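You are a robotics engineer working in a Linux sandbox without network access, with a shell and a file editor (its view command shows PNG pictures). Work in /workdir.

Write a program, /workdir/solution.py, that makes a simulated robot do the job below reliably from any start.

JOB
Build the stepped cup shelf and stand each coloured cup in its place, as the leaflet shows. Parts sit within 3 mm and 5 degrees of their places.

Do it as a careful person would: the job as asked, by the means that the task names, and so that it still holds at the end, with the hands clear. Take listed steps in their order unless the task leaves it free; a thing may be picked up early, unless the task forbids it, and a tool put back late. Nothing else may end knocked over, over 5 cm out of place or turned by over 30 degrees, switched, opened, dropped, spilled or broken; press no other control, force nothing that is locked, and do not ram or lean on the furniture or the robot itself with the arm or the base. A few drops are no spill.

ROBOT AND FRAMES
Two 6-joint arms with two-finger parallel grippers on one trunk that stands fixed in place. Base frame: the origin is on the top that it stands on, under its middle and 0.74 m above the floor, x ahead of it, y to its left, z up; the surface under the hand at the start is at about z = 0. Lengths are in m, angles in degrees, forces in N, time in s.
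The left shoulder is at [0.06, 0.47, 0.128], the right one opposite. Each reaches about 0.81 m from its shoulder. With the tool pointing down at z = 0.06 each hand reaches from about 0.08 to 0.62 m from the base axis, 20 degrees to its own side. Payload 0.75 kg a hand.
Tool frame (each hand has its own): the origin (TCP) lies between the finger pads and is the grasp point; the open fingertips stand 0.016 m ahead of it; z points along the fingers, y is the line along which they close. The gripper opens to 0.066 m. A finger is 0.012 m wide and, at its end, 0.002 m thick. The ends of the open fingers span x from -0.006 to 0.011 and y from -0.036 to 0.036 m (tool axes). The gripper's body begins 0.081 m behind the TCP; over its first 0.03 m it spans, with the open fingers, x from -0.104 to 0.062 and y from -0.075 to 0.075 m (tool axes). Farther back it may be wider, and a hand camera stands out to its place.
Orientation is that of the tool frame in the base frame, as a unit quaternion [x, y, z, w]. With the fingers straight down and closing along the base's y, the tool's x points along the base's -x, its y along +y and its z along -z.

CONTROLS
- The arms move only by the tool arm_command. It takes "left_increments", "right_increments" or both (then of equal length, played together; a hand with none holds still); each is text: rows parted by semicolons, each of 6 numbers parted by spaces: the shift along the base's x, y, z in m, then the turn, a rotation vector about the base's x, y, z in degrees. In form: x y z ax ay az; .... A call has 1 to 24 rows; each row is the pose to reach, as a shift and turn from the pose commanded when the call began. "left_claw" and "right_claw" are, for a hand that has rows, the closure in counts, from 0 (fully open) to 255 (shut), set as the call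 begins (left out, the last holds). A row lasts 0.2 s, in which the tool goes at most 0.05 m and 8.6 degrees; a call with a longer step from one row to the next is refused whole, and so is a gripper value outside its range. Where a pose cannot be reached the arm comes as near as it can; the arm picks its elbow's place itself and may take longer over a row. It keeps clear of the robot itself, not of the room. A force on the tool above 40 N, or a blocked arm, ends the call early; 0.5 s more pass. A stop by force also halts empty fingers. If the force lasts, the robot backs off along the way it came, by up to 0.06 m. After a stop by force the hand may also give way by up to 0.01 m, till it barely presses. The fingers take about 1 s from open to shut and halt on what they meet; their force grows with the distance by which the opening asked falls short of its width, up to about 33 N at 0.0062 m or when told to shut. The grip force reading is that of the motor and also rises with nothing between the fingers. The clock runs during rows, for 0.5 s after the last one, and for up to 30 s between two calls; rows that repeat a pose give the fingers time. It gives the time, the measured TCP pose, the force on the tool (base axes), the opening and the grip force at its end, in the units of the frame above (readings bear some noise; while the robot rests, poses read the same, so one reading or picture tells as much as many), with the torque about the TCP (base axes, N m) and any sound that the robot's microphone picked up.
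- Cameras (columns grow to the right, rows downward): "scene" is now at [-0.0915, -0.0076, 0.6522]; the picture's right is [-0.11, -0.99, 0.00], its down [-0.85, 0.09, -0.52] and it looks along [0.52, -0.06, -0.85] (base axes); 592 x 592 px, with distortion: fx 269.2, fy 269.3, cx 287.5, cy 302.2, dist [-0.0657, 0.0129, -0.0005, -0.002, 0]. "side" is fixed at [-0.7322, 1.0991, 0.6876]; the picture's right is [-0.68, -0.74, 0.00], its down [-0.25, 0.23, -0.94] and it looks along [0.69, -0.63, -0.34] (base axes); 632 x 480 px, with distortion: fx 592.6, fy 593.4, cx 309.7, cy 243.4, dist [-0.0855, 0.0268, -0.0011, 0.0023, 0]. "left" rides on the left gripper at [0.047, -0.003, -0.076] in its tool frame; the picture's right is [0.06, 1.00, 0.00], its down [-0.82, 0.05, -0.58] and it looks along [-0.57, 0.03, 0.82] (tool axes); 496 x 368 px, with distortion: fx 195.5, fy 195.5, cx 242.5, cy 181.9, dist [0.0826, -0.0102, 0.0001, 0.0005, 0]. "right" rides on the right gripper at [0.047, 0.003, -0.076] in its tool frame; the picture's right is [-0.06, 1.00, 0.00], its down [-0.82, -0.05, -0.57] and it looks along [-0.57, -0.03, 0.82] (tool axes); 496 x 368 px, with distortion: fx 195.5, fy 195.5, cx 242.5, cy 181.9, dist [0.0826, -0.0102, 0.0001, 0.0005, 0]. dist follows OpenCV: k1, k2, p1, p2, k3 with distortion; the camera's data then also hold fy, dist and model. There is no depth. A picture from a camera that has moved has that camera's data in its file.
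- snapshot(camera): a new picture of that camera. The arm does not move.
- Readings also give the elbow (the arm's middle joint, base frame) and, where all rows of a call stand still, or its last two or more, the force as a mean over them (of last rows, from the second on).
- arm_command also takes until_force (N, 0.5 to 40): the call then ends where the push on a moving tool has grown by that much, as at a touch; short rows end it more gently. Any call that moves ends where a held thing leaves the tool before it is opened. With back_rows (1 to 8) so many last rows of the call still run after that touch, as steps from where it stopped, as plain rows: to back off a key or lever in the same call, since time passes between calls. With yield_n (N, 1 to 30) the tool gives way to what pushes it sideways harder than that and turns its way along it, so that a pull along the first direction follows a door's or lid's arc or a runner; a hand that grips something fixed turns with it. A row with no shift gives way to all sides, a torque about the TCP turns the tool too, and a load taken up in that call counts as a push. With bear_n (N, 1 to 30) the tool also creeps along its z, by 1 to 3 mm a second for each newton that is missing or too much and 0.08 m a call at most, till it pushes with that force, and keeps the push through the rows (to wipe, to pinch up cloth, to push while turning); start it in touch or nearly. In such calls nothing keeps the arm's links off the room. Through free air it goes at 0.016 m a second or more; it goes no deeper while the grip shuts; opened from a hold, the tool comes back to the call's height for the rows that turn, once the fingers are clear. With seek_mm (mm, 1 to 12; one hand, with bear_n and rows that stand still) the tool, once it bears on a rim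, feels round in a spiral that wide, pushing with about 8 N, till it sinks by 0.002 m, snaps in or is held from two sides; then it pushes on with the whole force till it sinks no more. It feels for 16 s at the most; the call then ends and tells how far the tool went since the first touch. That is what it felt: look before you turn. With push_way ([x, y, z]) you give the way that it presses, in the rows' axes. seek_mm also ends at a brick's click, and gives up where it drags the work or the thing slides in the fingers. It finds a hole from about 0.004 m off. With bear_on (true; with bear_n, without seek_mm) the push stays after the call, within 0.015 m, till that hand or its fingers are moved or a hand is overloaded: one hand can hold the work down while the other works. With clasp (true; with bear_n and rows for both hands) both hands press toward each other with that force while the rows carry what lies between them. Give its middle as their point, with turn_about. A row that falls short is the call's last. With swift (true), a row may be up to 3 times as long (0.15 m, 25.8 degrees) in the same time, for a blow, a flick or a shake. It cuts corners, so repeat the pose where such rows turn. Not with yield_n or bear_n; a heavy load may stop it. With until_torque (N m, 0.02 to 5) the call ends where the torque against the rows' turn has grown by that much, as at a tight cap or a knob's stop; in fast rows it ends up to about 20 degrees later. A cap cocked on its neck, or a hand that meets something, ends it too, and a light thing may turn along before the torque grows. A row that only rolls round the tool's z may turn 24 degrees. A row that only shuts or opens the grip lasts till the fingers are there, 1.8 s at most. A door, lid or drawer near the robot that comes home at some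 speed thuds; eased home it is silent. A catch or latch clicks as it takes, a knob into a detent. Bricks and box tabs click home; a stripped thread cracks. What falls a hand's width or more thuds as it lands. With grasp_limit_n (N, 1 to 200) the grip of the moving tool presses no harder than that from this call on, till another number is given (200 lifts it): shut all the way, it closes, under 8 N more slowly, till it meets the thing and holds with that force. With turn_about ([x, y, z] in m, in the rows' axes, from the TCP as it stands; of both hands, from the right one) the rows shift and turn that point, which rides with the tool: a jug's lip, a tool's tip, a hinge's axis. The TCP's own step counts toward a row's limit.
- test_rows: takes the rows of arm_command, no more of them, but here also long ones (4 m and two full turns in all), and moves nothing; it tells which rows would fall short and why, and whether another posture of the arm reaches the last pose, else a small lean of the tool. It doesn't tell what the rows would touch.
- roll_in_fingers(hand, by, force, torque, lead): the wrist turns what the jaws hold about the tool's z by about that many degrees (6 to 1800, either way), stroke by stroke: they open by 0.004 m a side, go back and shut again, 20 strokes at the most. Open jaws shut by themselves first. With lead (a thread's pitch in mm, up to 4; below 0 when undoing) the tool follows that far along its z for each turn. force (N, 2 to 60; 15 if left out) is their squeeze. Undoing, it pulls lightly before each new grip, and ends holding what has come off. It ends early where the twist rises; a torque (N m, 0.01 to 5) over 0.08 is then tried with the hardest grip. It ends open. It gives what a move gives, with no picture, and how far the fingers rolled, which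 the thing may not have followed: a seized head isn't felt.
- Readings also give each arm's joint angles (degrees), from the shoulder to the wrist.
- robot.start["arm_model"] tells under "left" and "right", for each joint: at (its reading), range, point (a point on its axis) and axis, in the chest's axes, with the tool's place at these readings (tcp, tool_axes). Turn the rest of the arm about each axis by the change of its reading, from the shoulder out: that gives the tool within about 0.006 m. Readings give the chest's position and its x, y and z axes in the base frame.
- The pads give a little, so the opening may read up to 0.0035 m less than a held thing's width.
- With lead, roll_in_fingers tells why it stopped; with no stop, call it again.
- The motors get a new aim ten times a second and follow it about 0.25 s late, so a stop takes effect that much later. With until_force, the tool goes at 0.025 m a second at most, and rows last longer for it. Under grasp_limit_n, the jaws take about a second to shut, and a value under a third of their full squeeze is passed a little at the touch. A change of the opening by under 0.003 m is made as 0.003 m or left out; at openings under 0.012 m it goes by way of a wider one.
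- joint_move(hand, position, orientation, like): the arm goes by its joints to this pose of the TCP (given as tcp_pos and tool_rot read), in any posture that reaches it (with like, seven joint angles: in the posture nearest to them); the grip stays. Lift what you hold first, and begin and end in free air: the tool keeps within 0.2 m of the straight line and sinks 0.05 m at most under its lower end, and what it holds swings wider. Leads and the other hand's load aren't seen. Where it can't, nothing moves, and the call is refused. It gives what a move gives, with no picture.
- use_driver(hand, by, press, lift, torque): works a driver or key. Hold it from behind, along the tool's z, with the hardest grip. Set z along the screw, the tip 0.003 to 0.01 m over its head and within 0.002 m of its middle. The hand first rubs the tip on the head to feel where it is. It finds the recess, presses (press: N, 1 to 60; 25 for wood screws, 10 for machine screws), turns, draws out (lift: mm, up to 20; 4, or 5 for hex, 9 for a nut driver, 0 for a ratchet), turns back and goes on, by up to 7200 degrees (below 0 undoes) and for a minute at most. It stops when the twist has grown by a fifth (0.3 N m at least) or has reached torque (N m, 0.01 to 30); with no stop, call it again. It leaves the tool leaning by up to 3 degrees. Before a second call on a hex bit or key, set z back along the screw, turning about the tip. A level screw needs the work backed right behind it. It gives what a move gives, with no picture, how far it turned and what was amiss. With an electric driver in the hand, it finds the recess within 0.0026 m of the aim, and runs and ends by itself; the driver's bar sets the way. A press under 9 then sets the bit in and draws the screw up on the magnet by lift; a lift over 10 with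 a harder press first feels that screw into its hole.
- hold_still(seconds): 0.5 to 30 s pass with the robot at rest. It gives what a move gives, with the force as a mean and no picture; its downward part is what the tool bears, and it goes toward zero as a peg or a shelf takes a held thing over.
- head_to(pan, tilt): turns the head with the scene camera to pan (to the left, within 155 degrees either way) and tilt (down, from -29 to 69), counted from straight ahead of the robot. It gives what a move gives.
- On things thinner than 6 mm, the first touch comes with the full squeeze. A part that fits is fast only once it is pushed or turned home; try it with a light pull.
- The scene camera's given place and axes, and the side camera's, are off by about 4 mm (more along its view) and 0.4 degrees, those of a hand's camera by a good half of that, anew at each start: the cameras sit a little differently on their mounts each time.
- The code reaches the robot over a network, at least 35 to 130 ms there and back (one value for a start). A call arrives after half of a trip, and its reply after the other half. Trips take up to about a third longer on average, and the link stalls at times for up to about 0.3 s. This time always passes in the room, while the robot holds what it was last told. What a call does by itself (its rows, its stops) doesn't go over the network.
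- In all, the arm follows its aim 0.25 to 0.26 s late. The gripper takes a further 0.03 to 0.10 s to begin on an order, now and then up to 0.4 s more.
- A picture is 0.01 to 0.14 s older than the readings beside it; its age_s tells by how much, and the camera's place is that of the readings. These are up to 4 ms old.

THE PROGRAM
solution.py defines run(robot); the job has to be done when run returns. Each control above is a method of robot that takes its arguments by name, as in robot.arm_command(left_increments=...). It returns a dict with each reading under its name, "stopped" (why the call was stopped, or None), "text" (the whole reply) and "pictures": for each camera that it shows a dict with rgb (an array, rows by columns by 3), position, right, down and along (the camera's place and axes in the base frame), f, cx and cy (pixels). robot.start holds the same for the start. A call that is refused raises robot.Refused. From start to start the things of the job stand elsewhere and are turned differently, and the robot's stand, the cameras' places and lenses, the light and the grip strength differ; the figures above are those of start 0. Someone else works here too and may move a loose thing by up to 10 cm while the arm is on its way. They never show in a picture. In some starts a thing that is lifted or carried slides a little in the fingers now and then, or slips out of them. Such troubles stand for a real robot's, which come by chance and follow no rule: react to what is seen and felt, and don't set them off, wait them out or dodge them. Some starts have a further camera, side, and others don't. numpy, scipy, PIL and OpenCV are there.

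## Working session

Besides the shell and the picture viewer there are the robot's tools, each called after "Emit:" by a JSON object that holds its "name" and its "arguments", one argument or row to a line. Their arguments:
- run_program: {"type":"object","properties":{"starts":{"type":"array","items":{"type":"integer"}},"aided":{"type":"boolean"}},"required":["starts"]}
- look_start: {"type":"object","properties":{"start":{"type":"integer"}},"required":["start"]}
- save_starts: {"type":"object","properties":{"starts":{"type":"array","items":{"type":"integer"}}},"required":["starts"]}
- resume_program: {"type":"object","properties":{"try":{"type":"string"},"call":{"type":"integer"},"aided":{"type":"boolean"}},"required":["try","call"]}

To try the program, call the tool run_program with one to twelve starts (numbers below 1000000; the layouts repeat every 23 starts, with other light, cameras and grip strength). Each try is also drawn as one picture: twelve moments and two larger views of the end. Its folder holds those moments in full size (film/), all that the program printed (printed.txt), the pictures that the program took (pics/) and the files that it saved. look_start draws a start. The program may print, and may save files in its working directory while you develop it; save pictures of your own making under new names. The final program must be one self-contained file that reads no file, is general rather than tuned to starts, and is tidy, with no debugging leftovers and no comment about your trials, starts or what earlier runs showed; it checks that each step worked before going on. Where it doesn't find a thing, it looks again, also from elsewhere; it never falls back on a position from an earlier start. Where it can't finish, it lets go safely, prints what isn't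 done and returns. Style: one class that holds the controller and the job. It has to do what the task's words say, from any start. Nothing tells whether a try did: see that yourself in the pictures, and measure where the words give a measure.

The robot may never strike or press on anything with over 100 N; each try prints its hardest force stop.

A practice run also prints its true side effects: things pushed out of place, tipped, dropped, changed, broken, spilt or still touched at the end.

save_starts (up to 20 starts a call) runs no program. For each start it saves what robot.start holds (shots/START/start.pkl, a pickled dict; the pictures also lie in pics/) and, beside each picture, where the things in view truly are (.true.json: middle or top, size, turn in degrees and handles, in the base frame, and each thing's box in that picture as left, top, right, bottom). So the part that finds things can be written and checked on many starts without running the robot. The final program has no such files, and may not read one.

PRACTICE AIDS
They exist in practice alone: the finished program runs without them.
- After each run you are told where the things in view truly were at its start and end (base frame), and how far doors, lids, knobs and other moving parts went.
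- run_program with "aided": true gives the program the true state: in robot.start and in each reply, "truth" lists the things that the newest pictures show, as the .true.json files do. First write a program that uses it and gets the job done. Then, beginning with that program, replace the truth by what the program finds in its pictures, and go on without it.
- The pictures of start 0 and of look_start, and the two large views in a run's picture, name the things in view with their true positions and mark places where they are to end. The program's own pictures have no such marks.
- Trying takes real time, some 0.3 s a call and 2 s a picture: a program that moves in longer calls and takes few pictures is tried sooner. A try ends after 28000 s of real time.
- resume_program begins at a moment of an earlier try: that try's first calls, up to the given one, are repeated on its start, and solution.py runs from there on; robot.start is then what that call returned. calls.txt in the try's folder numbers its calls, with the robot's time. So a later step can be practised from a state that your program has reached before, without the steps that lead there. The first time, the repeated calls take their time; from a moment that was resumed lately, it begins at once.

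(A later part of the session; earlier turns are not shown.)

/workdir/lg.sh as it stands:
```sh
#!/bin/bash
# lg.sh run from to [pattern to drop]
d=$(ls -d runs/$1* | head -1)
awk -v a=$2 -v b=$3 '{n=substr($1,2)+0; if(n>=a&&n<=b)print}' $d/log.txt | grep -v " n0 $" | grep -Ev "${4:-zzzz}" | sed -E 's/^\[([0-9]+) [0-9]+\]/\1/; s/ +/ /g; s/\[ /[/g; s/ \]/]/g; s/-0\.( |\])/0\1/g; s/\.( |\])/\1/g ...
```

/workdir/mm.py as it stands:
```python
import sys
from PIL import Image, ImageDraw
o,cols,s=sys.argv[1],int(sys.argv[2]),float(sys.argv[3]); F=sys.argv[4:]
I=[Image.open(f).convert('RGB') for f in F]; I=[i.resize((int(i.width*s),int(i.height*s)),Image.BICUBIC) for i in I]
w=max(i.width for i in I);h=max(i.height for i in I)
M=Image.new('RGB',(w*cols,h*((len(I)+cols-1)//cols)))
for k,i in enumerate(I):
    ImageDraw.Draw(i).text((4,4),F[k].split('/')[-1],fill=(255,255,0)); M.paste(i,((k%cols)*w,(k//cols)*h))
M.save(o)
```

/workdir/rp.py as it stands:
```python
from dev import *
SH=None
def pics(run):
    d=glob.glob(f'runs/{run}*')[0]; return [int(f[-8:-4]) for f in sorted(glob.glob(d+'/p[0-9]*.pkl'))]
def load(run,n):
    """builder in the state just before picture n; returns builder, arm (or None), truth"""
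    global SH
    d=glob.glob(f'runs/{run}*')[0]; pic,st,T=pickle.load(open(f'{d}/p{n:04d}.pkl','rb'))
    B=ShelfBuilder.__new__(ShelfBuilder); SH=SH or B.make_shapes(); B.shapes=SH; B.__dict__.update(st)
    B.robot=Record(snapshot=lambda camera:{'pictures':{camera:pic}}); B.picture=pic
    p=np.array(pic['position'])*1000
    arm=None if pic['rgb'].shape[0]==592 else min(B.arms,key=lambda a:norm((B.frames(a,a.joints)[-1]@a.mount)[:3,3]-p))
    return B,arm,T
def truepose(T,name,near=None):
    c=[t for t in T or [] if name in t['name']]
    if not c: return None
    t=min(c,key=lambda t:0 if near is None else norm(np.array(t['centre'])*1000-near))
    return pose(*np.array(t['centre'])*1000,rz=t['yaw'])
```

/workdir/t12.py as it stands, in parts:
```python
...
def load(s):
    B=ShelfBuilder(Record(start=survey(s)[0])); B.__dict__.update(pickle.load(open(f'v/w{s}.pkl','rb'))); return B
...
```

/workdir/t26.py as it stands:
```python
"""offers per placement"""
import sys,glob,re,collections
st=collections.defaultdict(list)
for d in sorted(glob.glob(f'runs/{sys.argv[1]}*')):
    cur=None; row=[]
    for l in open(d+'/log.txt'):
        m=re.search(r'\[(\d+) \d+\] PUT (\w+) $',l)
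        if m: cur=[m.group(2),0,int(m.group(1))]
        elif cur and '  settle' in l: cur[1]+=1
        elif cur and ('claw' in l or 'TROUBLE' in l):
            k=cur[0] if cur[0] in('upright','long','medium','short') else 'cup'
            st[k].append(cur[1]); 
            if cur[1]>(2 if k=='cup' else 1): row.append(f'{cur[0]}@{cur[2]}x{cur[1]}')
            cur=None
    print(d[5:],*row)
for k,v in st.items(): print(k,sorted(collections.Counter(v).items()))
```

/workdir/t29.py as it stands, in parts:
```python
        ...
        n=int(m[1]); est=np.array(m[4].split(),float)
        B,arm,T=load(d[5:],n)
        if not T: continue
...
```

Emit:
{"name": "run_program", "arguments": {
  "starts": [12,13,14,15,16,17,18,19,20,21,22],
  "aided": true
}}

```text
start 12: the program ran to its end; ended at 942 s after 539 calls; force stops 0; side effects: none; picture: runs/018_start12/film.png
truly, at the start (base frame, m): shelf plinth middle [0.187, -0.196, 0.012], turned 87.0 degrees; shelf upright middle [0.432, 0.226, 0.044], turned -88.0 degrees; shelf upright middle [0.434, 0.176, 0.044], turned -88.0 degrees; shelf upright middle [0.436, 0.126, 0.044], turned -88.0 degrees; glazed cup middle [0.382, -0.184, 0.015], turned 115.0 degrees; glazed cup middle [0.311, 0.348, 0.015], turned -97.0 degrees; long shelf board middle [0.335, -0.431, 0.018], turned -3.0 degrees; shelf upright middle [0.438, 0.076, 0.044], turned -88.0 degrees; shelf upright middle [0.52, 0.229, 0.044], turned -88.0 degrees; shelf upright middle [0.522, 0.179, 0.044], turned -88.0 degrees; glazed cup middle [0.159, 0.151, 0.015], turned -4.0 degrees; glazed cup middle [0.344, 0.002, 0.015], turned 158.0 degrees; medium shelf board middle [0.217, -0.615, 0.006], turned -4.0 degrees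; shelf upright middle [0.524, 0.129, 0.044], turned -88.0 degrees; shelf upright middle [0.525, 0.079, 0.044], turned -88.0 degrees; glazed cup middle [0.264, 0.194, 0.015], turned 21.0 degrees
truly, at the end (base frame, m): shelf plinth middle [0.159, 0.047, 0.012], turned 90.0 degrees; shelf upright middle [0.158, -0.063, 0.12], turned -90.0 degrees; shelf upright middle [0.16, 0.179, 0.052], turned -90.0 degrees; shelf upright middle [0.159, 0.017, 0.052], turned -91.0 degrees; glazed cup middle [0.158, -0.033, 0.039], turned -157.0 degrees; glazed cup middle [0.158, -0.002, 0.243], turned 112.0 degrees; long shelf board middle [0.159, 0.047, 0.086], turned 90.0 degrees; shelf upright middle [0.158, -0.085, 0.052], turned -91.0 degrees; shelf upright middle [0.158, 0.039, 0.188], turned -90.0 degrees; shelf upright middle [0.158, -0.041, 0.188], turned -90.0 degrees; glazed cup middle [0.157, 0.002, 0.107], turned 11.0 degrees; glazed cup middle [0.158, 0.112, 0.107], turned -98.0 degrees; medium shelf board middle [0.158, 0.047, 0.154], turned 89.0 degrees; shelf upright middle [0.159, 0.157, 0.12], turned -90.0 degrees; shelf upright middle [0.159, 0.067, 0.12], turned -90.0 degrees; glazed cup middle [0.16, 0.111, 0.175], turned -42.0 degrees
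[74] make_ medium part lies otherwise than planned
worst cup 1.7 wood 1.0 tilt 0 built 17
calls 539 t 942.0

start 13: the program ran to its end; ended at 1143 s after 620 calls; force stops 0; side effects: none; picture: runs/018_start13/film.png
truly, at the start (base frame, m): shelf plinth middle [0.236, -0.097, 0.012], turned -2.0 degrees; shelf upright middle [0.336, 0.411, 0.044], turned -111.0 degrees; shelf upright middle [0.318, 0.364, 0.044], turned -111.0 degrees; shelf upright middle [0.3, 0.317, 0.044], turned -111.0 degrees; glazed cup middle [0.512, 0.298, 0.015], turned -130.0 degrees; glazed cup middle [0.038, 0.086, 0.015], turned 178.0 degrees; long shelf board middle [0.338, -0.31, 0.018], turned 1.0 degrees; shelf upright middle [0.282, 0.271, 0.044], turned -111.0 degrees; shelf upright middle [0.418, 0.379, 0.044], turned -111.0 degrees; shelf upright middle [0.4, 0.332, 0.044], turned -111.0 degrees; glazed cup middle [0.301, 0.141, 0.015], turned 8.0 degrees; glazed cup middle [0.193, 0.039, 0.015], turned 174.0 degrees; medium shelf board middle [0.452, -0.488, 0.006], turned -102.0 degrees; shelf upright middle [0.382, 0.286, 0.044], turned -111.0 degrees; shelf upright middle [0.364, 0.239, 0.044], turned -111.0 degrees; glazed cup middle [0.043, 0.252, 0.015], turned 179.0 degrees
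truly, at the end (base frame, m): shelf plinth middle [0.183, 0.032, 0.012], turned 83.0 degrees; shelf upright middle [0.172, -0.055, 0.188], turned 83.0 degrees; shelf upright middle [0.186, 0.052, 0.12], turned 83.0 degrees; shelf upright middle [0.199, 0.163, 0.052], turned -97.0 degrees; glazed cup middle [0.173, -0.049, 0.039], turned 180.0 degrees; glazed cup middle [0.188, 0.082, 0.039], turned -160.0 degrees; long shelf board middle [0.183, 0.032, 0.086], turned 83.0 degrees; shelf upright middle [0.167, -0.099, 0.052], turned 83.0 degrees; shelf upright middle [0.182, 0.024, 0.188], turned -97.0 degrees; shelf upright middle [0.197, 0.141, 0.12], turned -97.0 degrees; glazed cup middle [0.178, -0.013, 0.107], turned -94.0 degrees; glazed cup middle [0.192, 0.097, 0.107], turned -104.0 degrees; medium shelf board middle [0.183, 0.032, 0.154], turned 83.0 degrees; shelf upright middle [0.17, -0.077, 0.12], turned 83.0 degrees; shelf upright middle [0.18, 0.002, 0.052], turned 83.0 degrees; glazed cup middle [0.191, 0.096, 0.175], turned -158.0 degrees
[62] recover the right arm has stopped short: stopped in row 3 (right hand): the he
[62] slide right arm has stopped short: stopped in row 3 (right hand): held thing
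[369] build 10 yellow part has moved
[423] build 10 shelf is not where it was
worst cup 1.4 wood 0.7 tilt 0 built 17
calls 620 t 1142.6

start 14: the program ran to its end; ended at 1009 s after 564 calls; force stops 0; side effects: none; picture: runs/018_start14/film.png
truly, at the start (base frame, m): shelf plinth middle [0.344, 0.023, 0.012], turned -91.0 degrees; shelf upright middle [0.36, 0.374, 0.044], turned -90.0 degrees; shelf upright middle [0.36, 0.324, 0.044], turned -90.0 degrees; shelf upright middle [0.36, 0.274, 0.044], turned -90.0 degrees; glazed cup middle [0.094, 0.293, 0.015], turned -80.0 degrees; glazed cup middle [0.256, 0.221, 0.015], turned -6.0 degrees; long shelf board middle [0.306, -0.223, 0.018], turned -11.0 degrees; shelf upright middle [0.36, 0.224, 0.044], turned -90.0 degrees; shelf upright middle [0.448, 0.373, 0.044], turned -90.0 degrees; shelf upright middle [0.448, 0.323, 0.044], turned -90.0 degrees; glazed cup middle [0.242, 0.464, 0.015], turned 1.0 degrees; glazed cup middle [0.455, 0.074, 0.015], turned -15.0 degrees; medium shelf board middle [0.381, -0.482, 0.006], turned -83.0 degrees; shelf upright middle [0.448, 0.273, 0.044], turned -90.0 degrees; shelf upright middle [0.448, 0.223, 0.044], turned -90.0 degrees; glazed cup middle [0.073, 0.207, 0.015], turned 99.0 degrees
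truly, at the end (base frame, m): shelf plinth middle [0.205, 0.031, 0.012], turned -89.0 degrees; shelf upright middle [0.209, -0.08, 0.12], turned -89.0 degrees; shelf upright middle [0.203, 0.14, 0.12], turned -89.0 degrees; shelf upright middle [0.205, 0.06, 0.052], turned -89.0 degrees; glazed cup middle [0.203, 0.111, 0.039], turned -64.0 degrees; glazed cup middle [0.207, -0.02, 0.039], turned 2.0 degrees; long shelf board middle [0.206, 0.03, 0.086], turned -89.0 degrees; shelf upright middle [0.202, 0.162, 0.052], turned -89.0 degrees; shelf upright middle [0.206, 0.038, 0.188], turned 91.0 degrees; shelf upright middle [0.204, 0.118, 0.188], turned 91.0 degrees; glazed cup middle [0.204, 0.073, 0.107], turned -72.0 degrees; glazed cup middle [0.208, -0.037, 0.107], turned -44.0 degrees; medium shelf board middle [0.206, 0.03, 0.154], turned -89.0 degrees; shelf upright middle [0.206, 0.01, 0.12], turned -89.0 degrees; shelf upright middle [0.209, -0.102, 0.052], turned 91.0 degrees; glazed cup middle [0.208, -0.036, 0.175], turned 27.0 degrees
[56] recover the right arm has stopped short: stopped in row 6 (right hand): the he
[56] slide right arm has stopped short: stopped in row 6 (right hand): held thing
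worst cup 3.3 wood 1.7 tilt 0 built 17
calls 564 t 1008.5

start 15: the program ran to its end; ended at 1021 s after 531 calls; force stops 0; side effects: none; picture: runs/018_start15/film.png
truly, at the start (base frame, m): shelf plinth middle [0.302, 0.041, 0.012], turned 94.0 degrees; shelf upright middle [0.363, 0.438, 0.044], turned -82.0 degrees; shelf upright middle [0.37, 0.389, 0.044], turned -82.0 degrees; shelf upright middle [0.377, 0.339, 0.044], turned -82.0 degrees; glazed cup middle [0.187, 0.292, 0.015], turned -126.0 degrees; glazed cup middle [0.103, 0.303, 0.015], turned 111.0 degrees; long shelf board middle [0.447, -0.272, 0.015], turned -178.0 degrees; shelf upright middle [0.384, 0.29, 0.044], turned -82.0 degrees; shelf upright middle [0.451, 0.45, 0.044], turned -82.0 degrees; shelf upright middle [0.457, 0.401, 0.044], turned -82.0 degrees; glazed cup middle [0.186, -0.041, 0.015], turned -11.0 degrees; glazed cup middle [0.162, 0.031, 0.015], turned -17.0 degrees; medium shelf board middle [0.349, -0.349, 0.018], turned -3.0 degrees; shelf upright middle [0.464, 0.351, 0.044], turned -82.0 degrees; shelf upright middle [0.471, 0.302, 0.044], turned -82.0 degrees; glazed cup middle [0.118, 0.123, 0.015], turned 69.0 degrees
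truly, at the end (base frame, m): shelf plinth middle [0.208, 0.05, 0.012], turned 89.0 degrees; shelf upright middle [0.21, 0.16, 0.12], turned -91.0 degrees; shelf upright middle [0.206, -0.06, 0.12], turned 89.0 degrees; shelf upright middle [0.208, 0.02, 0.052], turned 89.0 degrees; glazed cup middle [0.207, -0.032, 0.039], turned -140.0 degrees; glazed cup middle [0.209, 0.102, 0.039], turned 125.0 degrees; long shelf board middle [0.208, 0.05, 0.086], turned 89.0 degrees; shelf upright middle [0.206, -0.082, 0.052], turned 89.0 degrees; shelf upright middle [0.208, 0.042, 0.188], turned 89.0 degrees; shelf upright middle [0.206, -0.038, 0.188], turned 89.0 degrees; glazed cup middle [0.208, 0.005, 0.107], turned -25.0 degrees; glazed cup middle [0.208, 0.114, 0.107], turned -31.0 degrees; medium shelf board middle [0.208, 0.05, 0.154], turned 89.0 degrees; shelf upright middle [0.209, 0.07, 0.12], turned 89.0 degrees; shelf upright middle [0.211, 0.182, 0.052], turned -91.0 degrees; glazed cup middle [0.209, 0.116, 0.175], turned 115.0 degrees
worst cup 1.6 wood 0.6 tilt 0 built 17
calls 531 t 1020.7

start 16: the program ran to its end; ended at 784 s after 433 calls; force stops 0; side effects: none; picture: runs/018_start16/film.png
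truly, at the start (base frame, m): shelf plinth middle [0.22, 0.026, 0.012], turned 103.0 degrees; shelf upright middle [0.419, 0.355, 0.044], turned -84.0 degrees; shelf upright middle [0.425, 0.306, 0.044], turned -84.0 degrees; shelf upright middle [0.43, 0.256, 0.044], turned -84.0 degrees; glazed cup middle [0.45, -0.026, 0.015], turned 44.0 degrees; glazed cup middle [0.305, 0.273, 0.015], turned 155.0 degrees; long shelf board middle [0.257, -0.309, 0.018], turned -5.0 degrees; shelf upright middle [0.436, 0.206, 0.044], turned -84.0 degrees; shelf upright middle [0.507, 0.365, 0.044], turned -84.0 degrees; shelf upright middle [0.512, 0.316, 0.044], turned -84.0 degrees; glazed cup middle [0.204, 0.388, 0.015], turned -66.0 degrees; glazed cup middle [0.35, 0.101, 0.015], turned -13.0 degrees; medium shelf board middle [0.395, -0.544, 0.006], turned 155.0 degrees; shelf upright middle [0.518, 0.266, 0.044], turned -84.0 degrees; shelf upright middle [0.523, 0.216, 0.044], turned -84.0 degrees; glazed cup middle [0.199, 0.271, 0.015], turned -80.0 degrees
truly, at the end (base frame, m): shelf plinth middle [0.203, 0.046, 0.012], turned 90.0 degrees; shelf upright middle [0.202, 0.065, 0.12], turned -90.0 degrees; shelf upright middle [0.202, 0.178, 0.052], turned -90.0 degrees; shelf upright middle [0.202, 0.016, 0.052], turned -90.0 degrees; glazed cup middle [0.202, -0.035, 0.039], turned 75.0 degrees; glazed cup middle [0.203, 0.098, 0.039], turned 140.0 degrees; long shelf board middle [0.202, 0.046, 0.086], turned 90.0 degrees; shelf upright middle [0.202, -0.086, 0.052], turned -90.0 degrees; shelf upright middle [0.202, 0.037, 0.188], turned -90.0 degrees; shelf upright middle [0.202, -0.043, 0.188], turned -90.0 degrees; glazed cup middle [0.202, 0.0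, 0.107], turned -111.0 degrees; glazed cup middle [0.202, 0.11, 0.107], turned 46.0 degrees; medium shelf board middle [0.202, 0.045, 0.154], turned 90.0 degrees; shelf upright middle [0.202, 0.155, 0.12], turned -90.0 degrees; shelf upright middle [0.202, -0.065, 0.12], turned -90.0 degrees; glazed cup middle [0.201, 0.109, 0.175], turned -95.0 degrees
[379] build 15 shelf is not where it was
worst cup 2.9 wood 1.6 tilt 0 built 17
calls 433 t 784.1

start 17: the program ran to its end; ended at 477 s after 154 calls; force stops 0; side effects: none; picture: runs/018_start17/film.png
truly, at the start (base frame, m): shelf plinth middle [0.292, 0.042, 0.012], turned -86.0 degrees; shelf upright middle [0.411, 0.436, 0.044], turned -94.0 degrees; shelf upright middle [0.408, 0.386, 0.044], turned -94.0 degrees; shelf upright middle [0.405, 0.336, 0.044], turned -94.0 degrees; glazed cup middle [0.158, 0.131, 0.015], turned -165.0 degrees; glazed cup middle [0.371, 0.529, 0.015], turned -140.0 degrees; long shelf board middle [0.366, -0.266, 0.018], turned 12.0 degrees; shelf upright middle [0.402, 0.286, 0.044], turned -94.0 degrees; shelf upright middle [0.499, 0.43, 0.044], turned -94.0 degrees; shelf upright middle [0.496, 0.381, 0.044], turned -94.0 degrees; glazed cup middle [0.197, 0.359, 0.015], turned -169.0 degrees; glazed cup middle [0.304, 0.334, 0.015], turned 31.0 degrees; medium shelf board middle [0.349, -0.412, 0.016], turned -139.0 degrees; shelf upright middle [0.493, 0.331, 0.044], turned -94.0 degrees; shelf upright middle [0.489, 0.281, 0.044], turned -94.0 degrees; glazed cup middle [0.222, 0.283, 0.015], turned 31.0 degrees
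truly, at the end (base frame, m): shelf plinth middle [0.205, 0.027, 0.012], turned -90.0 degrees; shelf upright middle [0.411, 0.436, 0.044], turned -94.0 degrees; shelf upright middle [0.408, 0.386, 0.044], turned -94.0 degrees; shelf upright middle [0.405, 0.336, 0.044], turned -94.0 degrees; glazed cup middle [0.08, 0.118, 0.015], turned 179.0 degrees; glazed cup middle [0.371, 0.529, 0.015], turned -140.0 degrees; long shelf board middle [0.366, -0.266, 0.018], turned 12.0 degrees; shelf upright middle [0.402, 0.286, 0.044], turned -94.0 degrees; shelf upright middle [0.499, 0.43, 0.044], turned -94.0 degrees; shelf upright middle [0.496, 0.381, 0.044], turned -94.0 degrees; glazed cup middle [0.197, 0.359, 0.015], turned -169.0 degrees; glazed cup middle [0.304, 0.334, 0.015], turned 31.0 degrees; medium shelf board middle [0.349, -0.412, 0.016], turned -139.0 degrees; shelf upright middle [0.493, 0.331, 0.044], turned -94.0 degrees; shelf upright middle [0.489, 0.281, 0.044], turned -94.0 degrees; glazed cup middle [0.222, 0.283, 0.015], turned 31.0 degrees
[84] make_ white part has moved
[90] make_ white part has moved
[96] make_ white part has moved
[103] make_ white part has moved
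[109] make_ white part has moved
[116] make_ white part has moved
[122] make_ white part has moved
[129] make_ white part has moved
[135] make_ white part has moved
[141] make_ white part has moved
[147] make_ white part has moved
[153] make_ white part has moved
FAILED ^^^^^
  File "solution.py", line 1232, in persist
    raise RuntimeError(trouble or "it takes too many tries")
RuntimeError: the white part has moved

worst cup 406.8 wood 399.1 tilt 7 built 0
calls 154 t 476.4

start 18: the program ran to its end; ended at 870 s after 462 calls; force stops 0; side effects: none; picture: runs/018_start18/film.png
truly, at the start (base frame, m): shelf plinth middle [0.245, -0.153, 0.012], turned 3.0 degrees; shelf upright middle [0.401, 0.324, 0.044], turned -89.0 degrees; shelf upright middle [0.402, 0.274, 0.044], turned -89.0 degrees; shelf upright middle [0.403, 0.224, 0.044], turned -89.0 degrees; glazed cup middle [0.27, 0.442, 0.015], turned 124.0 degrees; glazed cup middle [0.188, 0.09, 0.015], turned 133.0 degrees; long shelf board middle [0.365, -0.408, 0.018], turned 2.0 degrees; shelf upright middle [0.404, 0.174, 0.044], turned -89.0 degrees; shelf upright middle [0.489, 0.326, 0.044], turned -89.0 degrees; shelf upright middle [0.49, 0.276, 0.044], turned -89.0 degrees; glazed cup middle [0.281, 0.069, 0.015], turned -30.0 degrees; glazed cup middle [0.345, -0.036, 0.015], turned -116.0 degrees; medium shelf board middle [0.314, -0.518, 0.017], turned -6.0 degrees; shelf upright middle [0.491, 0.226, 0.044], turned -89.0 degrees; shelf upright middle [0.491, 0.176, 0.044], turned -89.0 degrees; glazed cup middle [0.446, 0.448, 0.015], turned -45.0 degrees
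truly, at the end (base frame, m): shelf plinth middle [0.161, 0.029, 0.012], turned -84.0 degrees; shelf upright middle [0.163, 0.01, 0.12], turned -84.0 degrees; shelf upright middle [0.175, -0.102, 0.052], turned -84.0 degrees; shelf upright middle [0.158, 0.059, 0.052], turned -85.0 degrees; glazed cup middle [0.153, 0.11, 0.039], turned 40.0 degrees; glazed cup middle [0.166, -0.021, 0.039], turned 78.0 degrees; long shelf board middle [0.161, 0.03, 0.086], turned -84.0 degrees; shelf upright middle [0.148, 0.161, 0.052], turned -84.0 degrees; shelf upright middle [0.16, 0.038, 0.188], turned -84.0 degrees; shelf upright middle [0.152, 0.118, 0.188], turned -84.0 degrees; glazed cup middle [0.156, 0.075, 0.107], turned -84.0 degrees; glazed cup middle [0.168, -0.036, 0.107], turned -140.0 degrees; medium shelf board middle [0.161, 0.03, 0.154], turned -84.0 degrees; shelf upright middle [0.173, -0.08, 0.12], turned -84.0 degrees; shelf upright middle [0.15, 0.139, 0.12], turned -84.0 degrees; glazed cup middle [0.169, -0.034, 0.175], turned -55.0 degrees
worst cup 2.1 wood 1.5 tilt 0 built 17
calls 462 t 869.8

start 19: the program ran to its end; ended at 348 s after 179 calls; force stops 0; side effects: curio upright3 is still touched; picture: runs/018_start19/film.png
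truly, at the start (base frame, m): shelf plinth middle [0.33, -0.02, 0.012], turned 180.0 degrees; shelf upright middle [0.366, 0.435, 0.044], turned -91.0 degrees; shelf upright middle [0.365, 0.385, 0.044], turned -91.0 degrees; shelf upright middle [0.364, 0.335, 0.044], turned -91.0 degrees; glazed cup middle [0.624, 0.342, 0.015], turned -134.0 degrees; glazed cup middle [0.329, 0.544, 0.015], turned 66.0 degrees; long shelf board middle [0.251, -0.25, 0.018], turned 5.0 degrees; shelf upright middle [0.363, 0.285, 0.044], turned -91.0 degrees; shelf upright middle [0.454, 0.433, 0.044], turned -91.0 degrees; shelf upright middle [0.453, 0.383, 0.044], turned -91.0 degrees; glazed cup middle [0.421, 0.106, 0.015], turned 48.0 degrees; glazed cup middle [0.253, 0.093, 0.015], turned -39.0 degrees; medium shelf board middle [0.51, -0.409, 0.006], turned 180.0 degrees; shelf upright middle [0.452, 0.333, 0.044], turned -91.0 degrees; shelf upright middle [0.451, 0.283, 0.044], turned -91.0 degrees; glazed cup middle [0.216, 0.353, 0.015], turned 180.0 degrees
truly, at the end (base frame, m): shelf plinth middle [0.208, 0.053, 0.012], turned 90.0 degrees; shelf upright middle [0.366, 0.435, 0.044], turned -91.0 degrees; shelf upright middle [0.365, 0.385, 0.044], turned -91.0 degrees; shelf upright middle [0.364, 0.335, 0.044], turned -91.0 degrees; glazed cup middle [0.624, 0.342, 0.015], turned -134.0 degrees; glazed cup middle [0.329, 0.544, 0.015], turned 66.0 degrees; long shelf board middle [0.251, -0.25, 0.018], turned 5.0 degrees; shelf upright middle [0.269, 0.01, 0.245], turned -89.0 degrees; shelf upright middle [0.454, 0.433, 0.044], turned -91.0 degrees; shelf upright middle [0.453, 0.383, 0.044], turned -91.0 degrees; glazed cup middle [0.421, 0.106, 0.015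], turned 48.0 degrees; glazed cup middle [0.324, 0.122, 0.015], turned -24.0 degrees; medium shelf board middle [0.085, 0.122, 0.006], turned 105.0 degrees; shelf upright middle [0.452, 0.333, 0.044], turned -91.0 degrees; shelf upright middle [0.451, 0.283, 0.044], turned -91.0 degrees; glazed cup middle [0.216, 0.353, 0.015], turned 180.0 degrees
[39] slide shelf is not where it was
[64] recover the left arm has stopped short: stopped in row 6 (left hand): the held
[64] slide left arm has stopped short: stopped in row 6 (left hand): held thing l
[148] make_ left arm has stopped short: out of reach
[165] build 0 left arm has stopped short: out of reach
[170] recover the left arm has stopped short: out of reach
[171] recover the left arm has stopped short: out of reach
[172] recover the left arm has stopped short: out of reach
[173] recover the left arm has stopped short: out of reach
[174] recover the left arm has stopped short: out of reach
[175] recover the left arm has stopped short: out of reach
[176] recover the left arm has stopped short: out of reach
[177] recover the left arm has stopped short: out of reach
[178] recover the left arm has stopped short: out of reach
FAILED on.py", line 1232, in persist
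    raise RuntimeError(trouble or "it takes too many tries")
RuntimeError: the left arm has stopped short: out of reach

worst cup 445.1 wood 348.6 tilt 6 built 0
calls 179 t 347.8

start 20: the program ran to its end; ended at 1177 s after 638 calls; force stops 0; side effects: none; picture: runs/018_start20/film.png
truly, at the start (base frame, m): shelf plinth middle [0.352, -0.029, 0.012], turned -90.0 degrees; shelf upright middle [0.396, 0.325, 0.044], turned -90.0 degrees; shelf upright middle [0.396, 0.275, 0.044], turned -90.0 degrees; shelf upright middle [0.396, 0.225, 0.044], turned -90.0 degrees; glazed cup middle [0.254, 0.026, 0.015], turned 89.0 degrees; glazed cup middle [0.293, 0.414, 0.015], turned 130.0 degrees; long shelf board middle [0.19, -0.179, 0.006], turned 85.0 degrees; shelf upright middle [0.396, 0.175, 0.044], turned -90.0 degrees; shelf upright middle [0.484, 0.325, 0.044], turned -90.0 degrees; shelf upright middle [0.484, 0.275, 0.044], turned -90.0 degrees; glazed cup middle [0.188, 0.02, 0.015], turned 1.0 degrees; glazed cup middle [0.444, 0.066, 0.015], turned -81.0 degrees; medium shelf board middle [0.482, -0.492, 0.006], turned -135.0 degrees; shelf upright middle [0.484, 0.225, 0.044], turned -90.0 degrees; shelf upright middle [0.484, 0.175, 0.044], turned -90.0 degrees; glazed cup middle [0.133, 0.308, 0.015], turned -7.0 degrees
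truly, at the end (base frame, m): shelf plinth middle [0.2, 0.027, 0.012], turned -82.0 degrees; shelf upright middle [0.215, -0.081, 0.12], turned -82.0 degrees; shelf upright middle [0.218, -0.103, 0.052], turned -82.0 degrees; shelf upright middle [0.196, 0.057, 0.052], turned -82.0 degrees; glazed cup middle [0.188, 0.108, 0.039], turned 37.0 degrees; glazed cup middle [0.194, 0.076, 0.243], turned 80.0 degrees; long shelf board middle [0.2, 0.028, 0.086], turned -82.0 degrees; shelf upright middle [0.182, 0.158, 0.052], turned -82.0 degrees; shelf upright middle [0.199, 0.036, 0.188], turned -82.0 degrees; shelf upright middle [0.188, 0.115, 0.188], turned -82.0 degrees; glazed cup middle [0.193, 0.074, 0.107], turned 11.0 degrees; glazed cup middle [0.208, -0.036, 0.107], turned -103.0 degrees; medium shelf board middle [0.2, 0.028, 0.154], turned -82.0 degrees; shelf upright middle [0.203, 0.008, 0.12], turned -82.0 degrees; shelf upright middle [0.185, 0.137, 0.12], turned -82.0 degrees; glazed cup middle [0.207, -0.036, 0.175], turned -115.0 degrees
[19] calib left shelf is not where it was
[45] slide right arm has stopped short: stopped in row 15 (right hand): held thin
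[238] build 5 shelf is not where it was
[310] build 6 shelf is not where it was
[387] build 9 a finger came down on something beside green part
[567] build 15 right arm has stopped short: stopped in row 5 (right hand): held thing
worst cup 2.6 wood 1.1 tilt 0 built 17
calls 638 t 1176.7

start 21: the program ran to its end; ended at 949 s after 511 calls; force stops 0; side effects: none; picture: runs/018_start21/film.png
truly, at the start (base frame, m): shelf plinth middle [0.348, 0.069, 0.012], turned -90.0 degrees; shelf upright middle [0.42, 0.445, 0.044], turned -92.0 degrees; shelf upright middle [0.419, 0.395, 0.044], turned -92.0 degrees; shelf upright middle [0.417, 0.345, 0.044], turned -92.0 degrees; glazed cup middle [0.282, 0.386, 0.015], turned 133.0 degrees; glazed cup middle [0.204, 0.31, 0.015], turned -62.0 degrees; long shelf board middle [0.408, -0.254, 0.018], turned -4.0 degrees; shelf upright middle [0.416, 0.295, 0.044], turned -92.0 degrees; shelf upright middle [0.508, 0.442, 0.044], turned -92.0 degrees; shelf upright middle [0.506, 0.392, 0.044], turned -92.0 degrees; glazed cup middle [0.211, 0.553, 0.015], turned 115.0 degrees; glazed cup middle [0.458, -0.058, 0.015], turned 100.0 degrees; medium shelf board middle [0.52, -0.441, 0.006], turned -11.0 degrees; shelf upright middle [0.505, 0.342, 0.044], turned -92.0 degrees; shelf upright middle [0.504, 0.292, 0.044], turned -92.0 degrees; glazed cup middle [0.273, 0.296, 0.015], turned 92.0 degrees
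truly, at the end (base frame, m): shelf plinth middle [0.202, 0.028, 0.012], turned -88.0 degrees; shelf upright middle [0.207, -0.082, 0.12], turned 92.0 degrees; shelf upright middle [0.2, 0.138, 0.12], turned 92.0 degrees; shelf upright middle [0.202, 0.058, 0.052], turned 92.0 degrees; glazed cup middle [0.201, 0.11, 0.039], turned 91.0 degrees; glazed cup middle [0.202, 0.078, 0.243], turned -90.0 degrees; long shelf board middle [0.203, 0.028, 0.086], turned -88.0 degrees; shelf upright middle [0.199, 0.16, 0.052], turned 92.0 degrees; shelf upright middle [0.203, 0.037, 0.188], turned -88.0 degrees; shelf upright middle [0.201, 0.117, 0.188], turned -88.0 degrees; glazed cup middle [0.201, 0.073, 0.107], turned 11.0 degrees; glazed cup middle [0.205, -0.037, 0.107], turned 132.0 degrees; medium shelf board middle [0.203, 0.029, 0.154], turned -88.0 degrees; shelf upright middle [0.204, 0.009, 0.12], turned -88.0 degrees; shelf upright middle [0.207, -0.104, 0.052], turned -88.0 degrees; glazed cup middle [0.205, -0.037, 0.175], turned 137.0 degrees
[29] slide short part has moved
[343] build 10 yellow part has moved
worst cup 2.4 wood 1.9 tilt 0 built 17
calls 511 t 949.1

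start 22: the program ran to its end; ended at 1106 s after 595 calls; force stops 0; side effects: none; picture: runs/018_start22/film.png
truly, at the start (base frame, m): shelf plinth middle [0.351, -0.121, 0.012], turned -91.0 degrees; shelf upright middle [0.396, 0.225, 0.044], turned -90.0 degrees; shelf upright middle [0.396, 0.175, 0.044], turned -90.0 degrees; shelf upright middle [0.396, 0.125, 0.044], turned -90.0 degrees; glazed cup middle [0.197, 0.326, 0.015], turned 48.0 degrees; glazed cup middle [0.41, 0.335, 0.015], turned -46.0 degrees; long shelf board middle [0.223, -0.24, 0.006], turned 97.0 degrees; shelf upright middle [0.396, 0.075, 0.044], turned -90.0 degrees; shelf upright middle [0.484, 0.225, 0.044], turned -90.0 degrees; shelf upright middle [0.484, 0.175, 0.044], turned -90.0 degrees; glazed cup middle [0.168, -0.045, 0.015], turned 25.0 degrees; glazed cup middle [0.224, 0.073, 0.015], turned 17.0 degrees; medium shelf board middle [0.459, -0.586, 0.006], turned 89.0 degrees; shelf upright middle [0.484, 0.125, 0.044], turned -90.0 degrees; shelf upright middle [0.484, 0.075, 0.044], turned -90.0 degrees; glazed cup middle [0.275, 0.17, 0.015], turned -101.0 degrees
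truly, at the end (base frame, m): shelf plinth middle [0.161, 0.029, 0.012], turned -88.0 degrees; shelf upright middle [0.158, 0.138, 0.12], turned 91.0 degrees; shelf upright middle [0.164, -0.104, 0.052], turned 91.0 degrees; shelf upright middle [0.16, 0.058, 0.052], turned 91.0 degrees; glazed cup middle [0.157, 0.11, 0.039], turned 19.0 degrees; glazed cup middle [0.158, 0.076, 0.243], turned -104.0 degrees; long shelf board middle [0.161, 0.028, 0.086], turned -89.0 degrees; shelf upright middle [0.157, 0.16, 0.052], turned 92.0 degrees; shelf upright middle [0.16, 0.036, 0.188], turned -89.0 degrees; shelf upright middle [0.158, 0.116, 0.188], turned -89.0 degrees; glazed cup middle [0.16, 0.073, 0.107], turned 19.0 degrees; glazed cup middle [0.162, -0.037, 0.107], turned -103.0 degrees; medium shelf board middle [0.161, 0.028, 0.154], turned -88.0 degrees; shelf upright middle [0.164, -0.082, 0.12], turned -89.0 degrees; shelf upright middle [0.161, 0.008, 0.12], turned -89.0 degrees; glazed cup middle [0.162, -0.038, 0.175], turned 109.0 degrees
[293] build 7 a finger came down on something beside upright part
worst cup 2.2 wood 1.3 tilt 0 built 17
calls 595 t 1105.8
```

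```bash
cd /workdir; ./lg.sh 018_start17 60 97 | cut -c1-130 | head -70
```

```text
60 claw (19.5,) w19.4 f 0.1
64 settle 4 [0.6 0.4]
65 follow 1 miss [0.5 -1.2] F [0 -1.2 3.2]
66 claw (0,) w13.3 f 33.3
67 follow 12 miss [4.5 -1.6] F [4.9 -5.2 -3.6]
69 claw (17,) w17.4 f 0.1
69 RECOVER
70 follow 1 miss [0.9 1.1] F [-0.3 0.5 -2.5]
71 claw (66,) w65.5 f 0.1
73 travel left [168.7 144.9 224.5] room 46
74 fit plinth 1 m0.71 n206 [1.3 3.7 0.4 0.1 -0.1 0.3]
74 ===== slide_plinth cpu 20
74 ===== make_room cpu 20
77 PICK white left lean 30 ease 0.31 cost 0.68 [602.8 302.2 15.3]
80 travel left [603.3 303.9 75.5] room 13
81 fit upright 8 m0.15 n175 [3.7 -7.3 -0.6 0 -0.2 0]
81 look left shelf False off [0.7 0 0.2 1.5 2.1 -5.3 0.2 1 -0.4 -0.2 0.1 0] w65.5
81 plinth true-est [3.5 -4 0 -1]
81 fit white 1 m0.03 n73 [7.2 -3.3 1.4 0 0 0]
83 travel left [280 480 300] room 17
84 locate white True [(0.59, 0.35)] [603 302.2 15]
84 TROUBLE the white part has moved
84 RECOVER
84 ===== make_room cpu 25
84 PICK white left lean 30 ease 0.31 cost 0.80 [603 302.2 15]
86 travel left [603.5 304 75.1] room 13
87 fit upright 8 m0.18 n165 [3.9 -7.3 -0.6 0.1 -0.2 0.2]
87 look left shelf False off [0.7 0 0.2 1.5 2.1 -5.3 0.2 1 -0.4 -0.2 0.1 0] w65.5
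87 plinth true-est [3.5 -4 0 -1]
87 fit white 1 m0.04 n71 [7.5 -3.1 0.8 0 0.1 0]
89 travel left [280 480 300] room 18
90 locate white True [(0.59, 0.35)] [603 302.2 15]
90 TROUBLE the white part has moved
90 RECOVER
90 ===== make_room cpu 30
90 PICK white left lean 40 ease 0.26 cost 0.90 [603 302.2 15]
92 travel left [603.8 305.3 74.7] room 23
93 fit upright 8 m0.16 n178 [3.8 -4.4 -0.2 0 -0.2 -0.6]
93 look left shelf False off [0.7 0 0.2 1.5 2.1 -5.3 0.2 1 -0.4 -0.2 0.1 0] w65.5
93 plinth true-est [3.5 -4 0 -1]
93 fit white 1 m0.04 n79 [2.6 -3.8 0.4 0 0 0]
95 travel left [280 480 300] room 32
96 locate white True [(0.59, 0.34)] [603 302.3 15]
96 TROUBLE the white part has moved
96 RECOVER
96 ===== make_room cpu 34
96 PICK white left lean 30 ease 0.31 cost 0.92 [603 302.3 15]
```

```bash
cd /workdir && ./lg.sh 018_start19 136 172 "fit |true-est" | cut -c1-200 | head -70
```

```text
136 TEXT test_rows left hand would fall short: row 23, 24 (row 23: the arm would meet the robot's body; short by 0.003 m and 0.0 degrees; no clear pos
139 PICK white left lean 40 ease 0.82 cost 0.52 [218.3 426.1 15.4]
142 travel right [280 -480 300] room 30
144 travel left [219.9 428.9 75.2] room 26
145 look left shelf False off [0.4 -0.4 0.2 -2.4 0.2 3.7 -0.1 -0.7 -0.7 0.3 0 0] w65.5
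147 look left shelf False off [0.4 -0.4 0.2 -2.4 0.2 3.7 -0.1 -0.7 -0.7 0.3 0 0] w65.5
148 TEXT arm_command left hand out of reach, approached as far as the arm can: row 1 (row 1: the arm would meet the robot's body; short by 0.015 m and
148 settle 1 [2.6 12.3]
148 TROUBLE the left arm has stopped short: out of reach
148 RECOVER
149 claw (66,) w65.5 f 0.0
150 follow 1 miss [2 2.9] F [-0.9 0.3 -3.7]
151 claw (66,) w65.5 f 0.0
151 ===== make_room cpu 39
152 TEXT test_rows left hand would fall short: row 23, 24 (row 23: the arm would meet the robot's body; short by 0.008 m and 0.0 degrees; no clear pos
153 ===== build_in 0 cpu 50
153 PICK upright left lean 10 ease 0.52 cost 0.26 [359.9 281.8 43.7]
156 travel left [359.8 280.5 110] room 17
157 look left shelf False off [0.4 -0.4 0.2 -2.4 0.2 3.7 -0.1 -0.7 -0.7 0.3 0 0] w65.5
160 settle 3 [0.5 -0.4]
161 follow 1 miss [0.9 -0.3] F [0.4 -1.2 2.7]
162 claw (0, 200) w57.0 f 22.8
163 follow 1 miss [1.1 0] F [0 -0.6 -4]
163 PUT upright 
165 TEXT arm_command left hand out of reach, approached as far as the arm can: row 3 (row 3: joint 4 at its end (1 is at the shoulder); short by 0.015
165 TROUBLE the left arm has stopped short: out of reach
165 RECOVER
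166 follow 1 miss [5.2 8.5] F [-3.7 6.6 -3.3]
166 PUT upright 
167 REFUSED joint_move it found no way there; nothing moved
167 RECOVER
168 follow 1 miss [4.7 12.4] F [-5.8 10 -5.7]
168 PUT upright 
169 REFUSED joint_move it found no way there; nothing moved
169 RECOVER
170 TEXT arm_command left hand out of reach, approached as far as the arm can: row 4 (row 4: joint 4, 5 at its end (1 is at the shoulder); short by 0.
170 TROUBLE in recover the left arm has stopped short: out of reach
170 RECOVER
171 TEXT arm_command left hand out of reach, approached as far as the arm can: row 1 (row 1: joint 4, 5 at its end (1 is at the shoulder); short by 0.
171 TROUBLE in recover the left arm has stopped short: out of reach
171 RECOVER
172 TEXT arm_command left hand out of reach, approached as far as the arm can: row 1 (row 1: joint 4, 5 at its end (1 is at the shoulder); short by 0.
172 TROUBLE in recover the left arm has stopped short: out of reach
172 RECOVER
```

```bash
cd /workdir && python3 - <<'E'
import pickle,numpy as np
np.set_printoptions(precision=1,suppress=True,linewidth=200)
C=pickle.load(open('runs/018_start19/calls.pkl','rb'))
for n,nm,k,r in C:
    if 140<=n<=172 and 'left_joint angles' in r: print(n,nm,np.array(r['left_joint angles']),np.array(r['left_tcp_pos'])*1000, (k.get('left_increments','').count(';')+1))
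E
grep -h "^\[16[5-7] .*TEXT" runs/018_start19/log.txt; python3 mm.py v/a.jpg 2 0.6 runs/018_start17/o0081.jpg runs/018_start17/o0093.jpg
```

```text
140 arm_command [ -2.5 -25.    0.   99.9  -2.2 103.9   0.5] [280.5 487.2 304. ] 1
141 arm_command [ -2.5 -25.    0.   99.9  -2.2 103.9   0.5] [280.5 487.2 304. ] 1
142 arm_command [ -2.5 -25.    0.   99.9  -2.2 103.9   0.5] [280.5 487.2 304. ] 1
143 arm_command [-12.3 -15.4   0.  127.4  15.8  90.2 -99.8] [250.3 456.  142.5] 24
144 arm_command [ -17.1   -7.5    0.   141.7   24.3   79.  -146.6] [215.5 433.4  69.9] 13
146 arm_command [ -16.1   -9.4    0.   143.2   24.7   78.4 -146. ] [209.5 428.1  70.1] 1
148 arm_command [ -16.1   -9.5    0.   143.5   24.7   78.2 -146. ] [208.1 427.8  69.3] 1
149 arm_command [ -16.1   -9.5    0.   143.6   24.7   78.2 -146. ] [207.9 427.8  69.2] 1
150 arm_command [ -16.   -16.9    0.   139.7   24.5   87.1 -141.1] [209.4 426.5 111.9] 6
151 arm_command [ -15.9  -16.9    0.   139.7   24.5   87.1 -141.1] [209.5 426.6 112. ] 1
154 joint_move [ -15.8  -17.9    0.   138.4 -155.9  -89.5   39.5] [208.8 427.3 121.6] 1
155 arm_command [  19.1   -6.4    0.   110.7 -169.9  -77.9  102.7] [341.  336.5 161.8] 24
156 arm_command [  27.8    1.1    0.   113.  -172.5  -61.8  115.3] [362.6 284.7 106.3] 10
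158 arm_command [  27.6    2.1    0.   114.9 -171.6  -58.9  114.1] [361.4 283.9  92.4] 1
159 arm_command [  27.5    2.4    0.   114.4 -171.8  -59.5  114.5] [362.3 284.8  92.1] 1
160 arm_command [  27.5    2.4    0.   114.4 -171.7  -59.3  114.6] [363.1 284.3  92.5] 1
161 arm_command [  27.4    5.7    0.   118.  -170.7  -52.3  112.9] [362.3 284.5  56.6] 3
162 arm_command [  27.3    5.7    0.   118.1 -170.4  -52.1  112.5] [362.1 284.3  56.1] 1
163 arm_command [  27.3    0.9    0.   113.5 -171.3  -61.3  114.2] [361.9 284.3 106.1] 5
164 arm_command [  60.    28.3    0.    65.7 -175.6  -77.9  151.4] [308.4  10.3 146.5] 24
165 arm_command [  63.    30.6    0.    62.2 -175.4  -78.4  154.4] [288.6 -13.1 145.1] 12
166 arm_command [  63.    30.5    0.    53.2 -175.4  -85.8  155.5] [290.1 -16.9 193.6] 6
168 arm_command [  63.    33.4    0.    38.2 -175.4  -96.2  156.7] [291.6 -20.  246. ] 6
170 arm_command [  63.    37.7    0.    35.3 -174.8 -104.5  158.5] [283.4  -6.4 218. ] 7
171 arm_command [  63.    37.7    0.    37.8 -174.6 -104.5  158.5] [280.6  -2.4 204.8] 7
172 arm_command [  63.    37.5    0.    38.1 -174.5 -104.8  158.9] [279.2  -0.8 205.4] 7
[165 336] TEXT arm_command left hand out of reach, approached as far as the arm can: row 3 (row 3: joint 4 at its end (1 is at the shoulder); short by 0.015 m and 2.0 degrees)
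```

View /workdir/v/a.jpg

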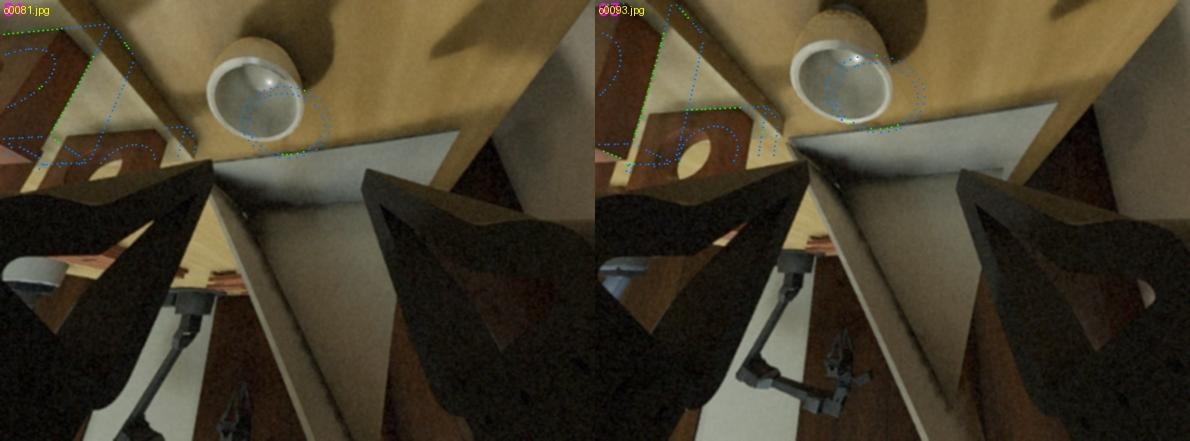

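```bash
cd /workdir && sed -i 's/        B,arm,T=load(d\[5:\],n)/        if not glob.glob(f"{d}\/p{n:04d}.pkl"): continue\n        B,arm,T=load(d[5:]+"\/",n)/' t29.py && sed -i "s/d=glob.glob(f'runs\/{run}\*')\[0\]/d=(glob.glob(f'runs\/{run}') or glob.glob(f'runs\/{run}*'))[0]/" rp.py && python3 t29.py 01[78] 2>&1 | tail -22; python3 t26.py 018
```

```text
start0 bL! 1.8,0.3/2.4,0.2 | bL -1.3,0.4/-0.8,-0.2 | gL 0.9,-0.3/1.3,-0.8 | yL -0.7,-1.1/-0.3,-1.6 | rL 0.8,1.1/1.5,0.3 | wL -1.0,0.2/-0.3,-1.1
start1 wR 0.1,-1.2/0.0,-0.2 | bL! 2.8,0.3/3.0,0.8 | bL -0.3,1.2/-0.0,0.8 | gL -0.7,1.4/-0.0,2.0 | yL -0.7,-0.3/-0.0,0.3 | rL -1.5,0.2/-0.0,1.1
start10 wL! -0.5,-1.8/-0.0,-1.2 | wL! -0.4,2.0/0.2,2.8 | wR! 1.5,0.7/1.1,0.7 | wL -0.0,-0.7/1.0,-0.3 | bL -0.6,0.5/-0.1,0.5 | gR 0.4,0.6/0.1,1.2 | yR -0.3,0.3/-0.0,1.0 | rR 0.0,-0.9/0.0,-0.7
start11 bL -0.4,-0.1/-0.0,1.2 | gL 0.1,0.1/-0.0,0.8 | yL -1.3,0.9/-1.0,1.4 | rL -0.8,0.4/-1.0,1.8 | wR 1.4,-0.5/2.0,0.3
start3 bL -1.5,0.6/-2.0,0.1 | gL -0.1,-0.5/0.0,-1.3 | yL 0.0,-1.3/0.0,-1.6 | rL! -1.4,-1.9/-2.0,-2.2 | rR -0.6,0.7/-0.0,0.7 | wL! -0.7,1.5/-1.0,0.6 | wL 0.5,0.0/0.0,-0.4
start4 wL! 0.6,1.8/1.0,2.1 | wR 0.2,-0.1/0.0,0.1 | bL 1.1,0.6/2.0,0.5 | gL -0.8,0.8/-0.0,1.3 | yR -0.5,-0.9/0.0,-0.9 | rL -0.1,0.5/1.0,1.4
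start6 bL -0.9,-0.7/-0.4,-0.8 | gL -0.6,-1.0/0.1,-1.6 | yL -1.0,1.0/-0.0,1.9 | rL 0.8,0.2/1.2,-0.7 | wL 1.0,0.1/0.8,0.0
start9 wL 0.2,-0.1/0.0,-0.7 | bL 0.6,-0.1/0.8,-1.7
start12 bR 0.8,-0.6/1.0,-0.1 | gL 0.3,1.0/1.0,2.0 | yL -0.2,1.1/-0.0,1.3 | rL -0.7,-0.4/-1.0,0.0 | wL! 1.9,0.0/2.0,0.4 | wR -0.5,-0.4/-1.0,0.5
start13 wL 0.1,0.5/-0.8,0.1 | bL! 0.5,-1.6/-0.4,-0.3 | bL 0.3,0.1/-0.6,1.5 | gL! 1.6,0.8/1.4,0.1 | gL 0.3,-1.2/0.6,-2.0 | yL! -0.1,1.8/-0.5,2.1 | yR! 1.6,-0.3/1.7,0.3 | yR! -1.5,-0.7/-0.3,0.0 | yL -0.5,-0.2/-0.3,0.0 | rL -0.6,0.1/-0.5,-0.6
start14 wL! 0.1,3.5/0.1,4.1 | wR -0.6,0.3/0.0,1.1 | bL 0.3,-0.1/1.0,-0.7 | gL 1.4,0.4/3.0,1.9 | yL 1.4,-0.6/3.0,-0.3 | rL! -1.8,0.0/0.0,2.0 | rR 1.0,0.3/2.0,2.1
start15 wL 1.5,-0.1/1.0,-0.6 | bL -0.4,0.1/-1.0,0.4 | gL -0.4,0.7/-1.0,0.4 | yR 0.3,-0.8/0.0,-0.3 | rL 1.2,-0.2/1.0,-0.6
start16 wL 1.5,0.1/1.0,-0.2 | bR -0.1,-0.0/0.0,1.3 | gL -0.6,0.3/-1.0,0.8 | yL -0.4,-0.2/-1.0,1.2 | rL -0.3,0.7/-2.0,1.7
start17 
start18 wL -0.4,-0.7/-0.8,-0.1 | bL 0.3,-0.1/-0.4,0.4 | gL 1.0,0.4/0.4,0.1 | yL -0.4,-0.6/-1.3,-0.1 | rL! -1.0,-1.3/-1.7,-0.8 | rL 0.2,1.0/-0.5,1.1
start19 
start20 bL -0.3,0.0/-0.9,-1.2 | gL! 2.1,-0.8/1.5,-0.8 | gR 0.2,-0.5/-1.5,-0.3 | yL -1.4,-0.4/-2.5,-0.8 | rL -0.5,-0.9/-1.6,-1.1 | wL! -0.7,1.6/-1.2,1.3 | wL -0.7,0.5/-1.4,0.3
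start21 bL -0.6,-0.0/-1.0,0.8 | gR 0.3,0.0/0.1,1.4 | yL -0.0,-0.1/-1.0,0.2 | rL -0.1,-0.1/0.1,1.3 | wL -1.2,-0.4/-2.0,1.3
start22 bL -0.2,-1.3/-0.1,-1.6 | gL -0.3,-0.4/1.0,-0.6 | yL! -1.2,2.2/0.0,1.1 | yR -0.8,0.1/-0.0,0.2 | rL 1.3,0.1/2.0,-0.8 | wL! -2.4,0.4/-1.0,-0.6 | wL 0.2,-1.4/0.9,-1.7
103 est mean [-0.0  0.1] sd [0.9 0.9] true mean [0.1 0.3] sd [1.1 1.1] true-est [0.1 0.2] [0.7 0.7]
018_start12 long@198x4 upright@400x2 short@453x4
018_start13 upright@495x2 upright@519x2
018_start14 upright@138x4 medium@389x3
018_start15
018_start16
018_start17
018_start18
018_start19
018_start20 long@245x5 short@583x2
018_start21 long@226x2 upright@406x3 upright@435x2
018_start22 upright@265x3 upright@306x3 upright@455x3
upright [(0, 3), (1, 63), (2, 4), (3, 4), (4, 1)]
cup [(0, 1), (1, 67)]
long [(0, 1), (1, 6), (2, 1), (4, 1), (5, 1)]
medium [(1, 8), (3, 1)]
short [(1, 7), (2, 1), (4, 1)]
```

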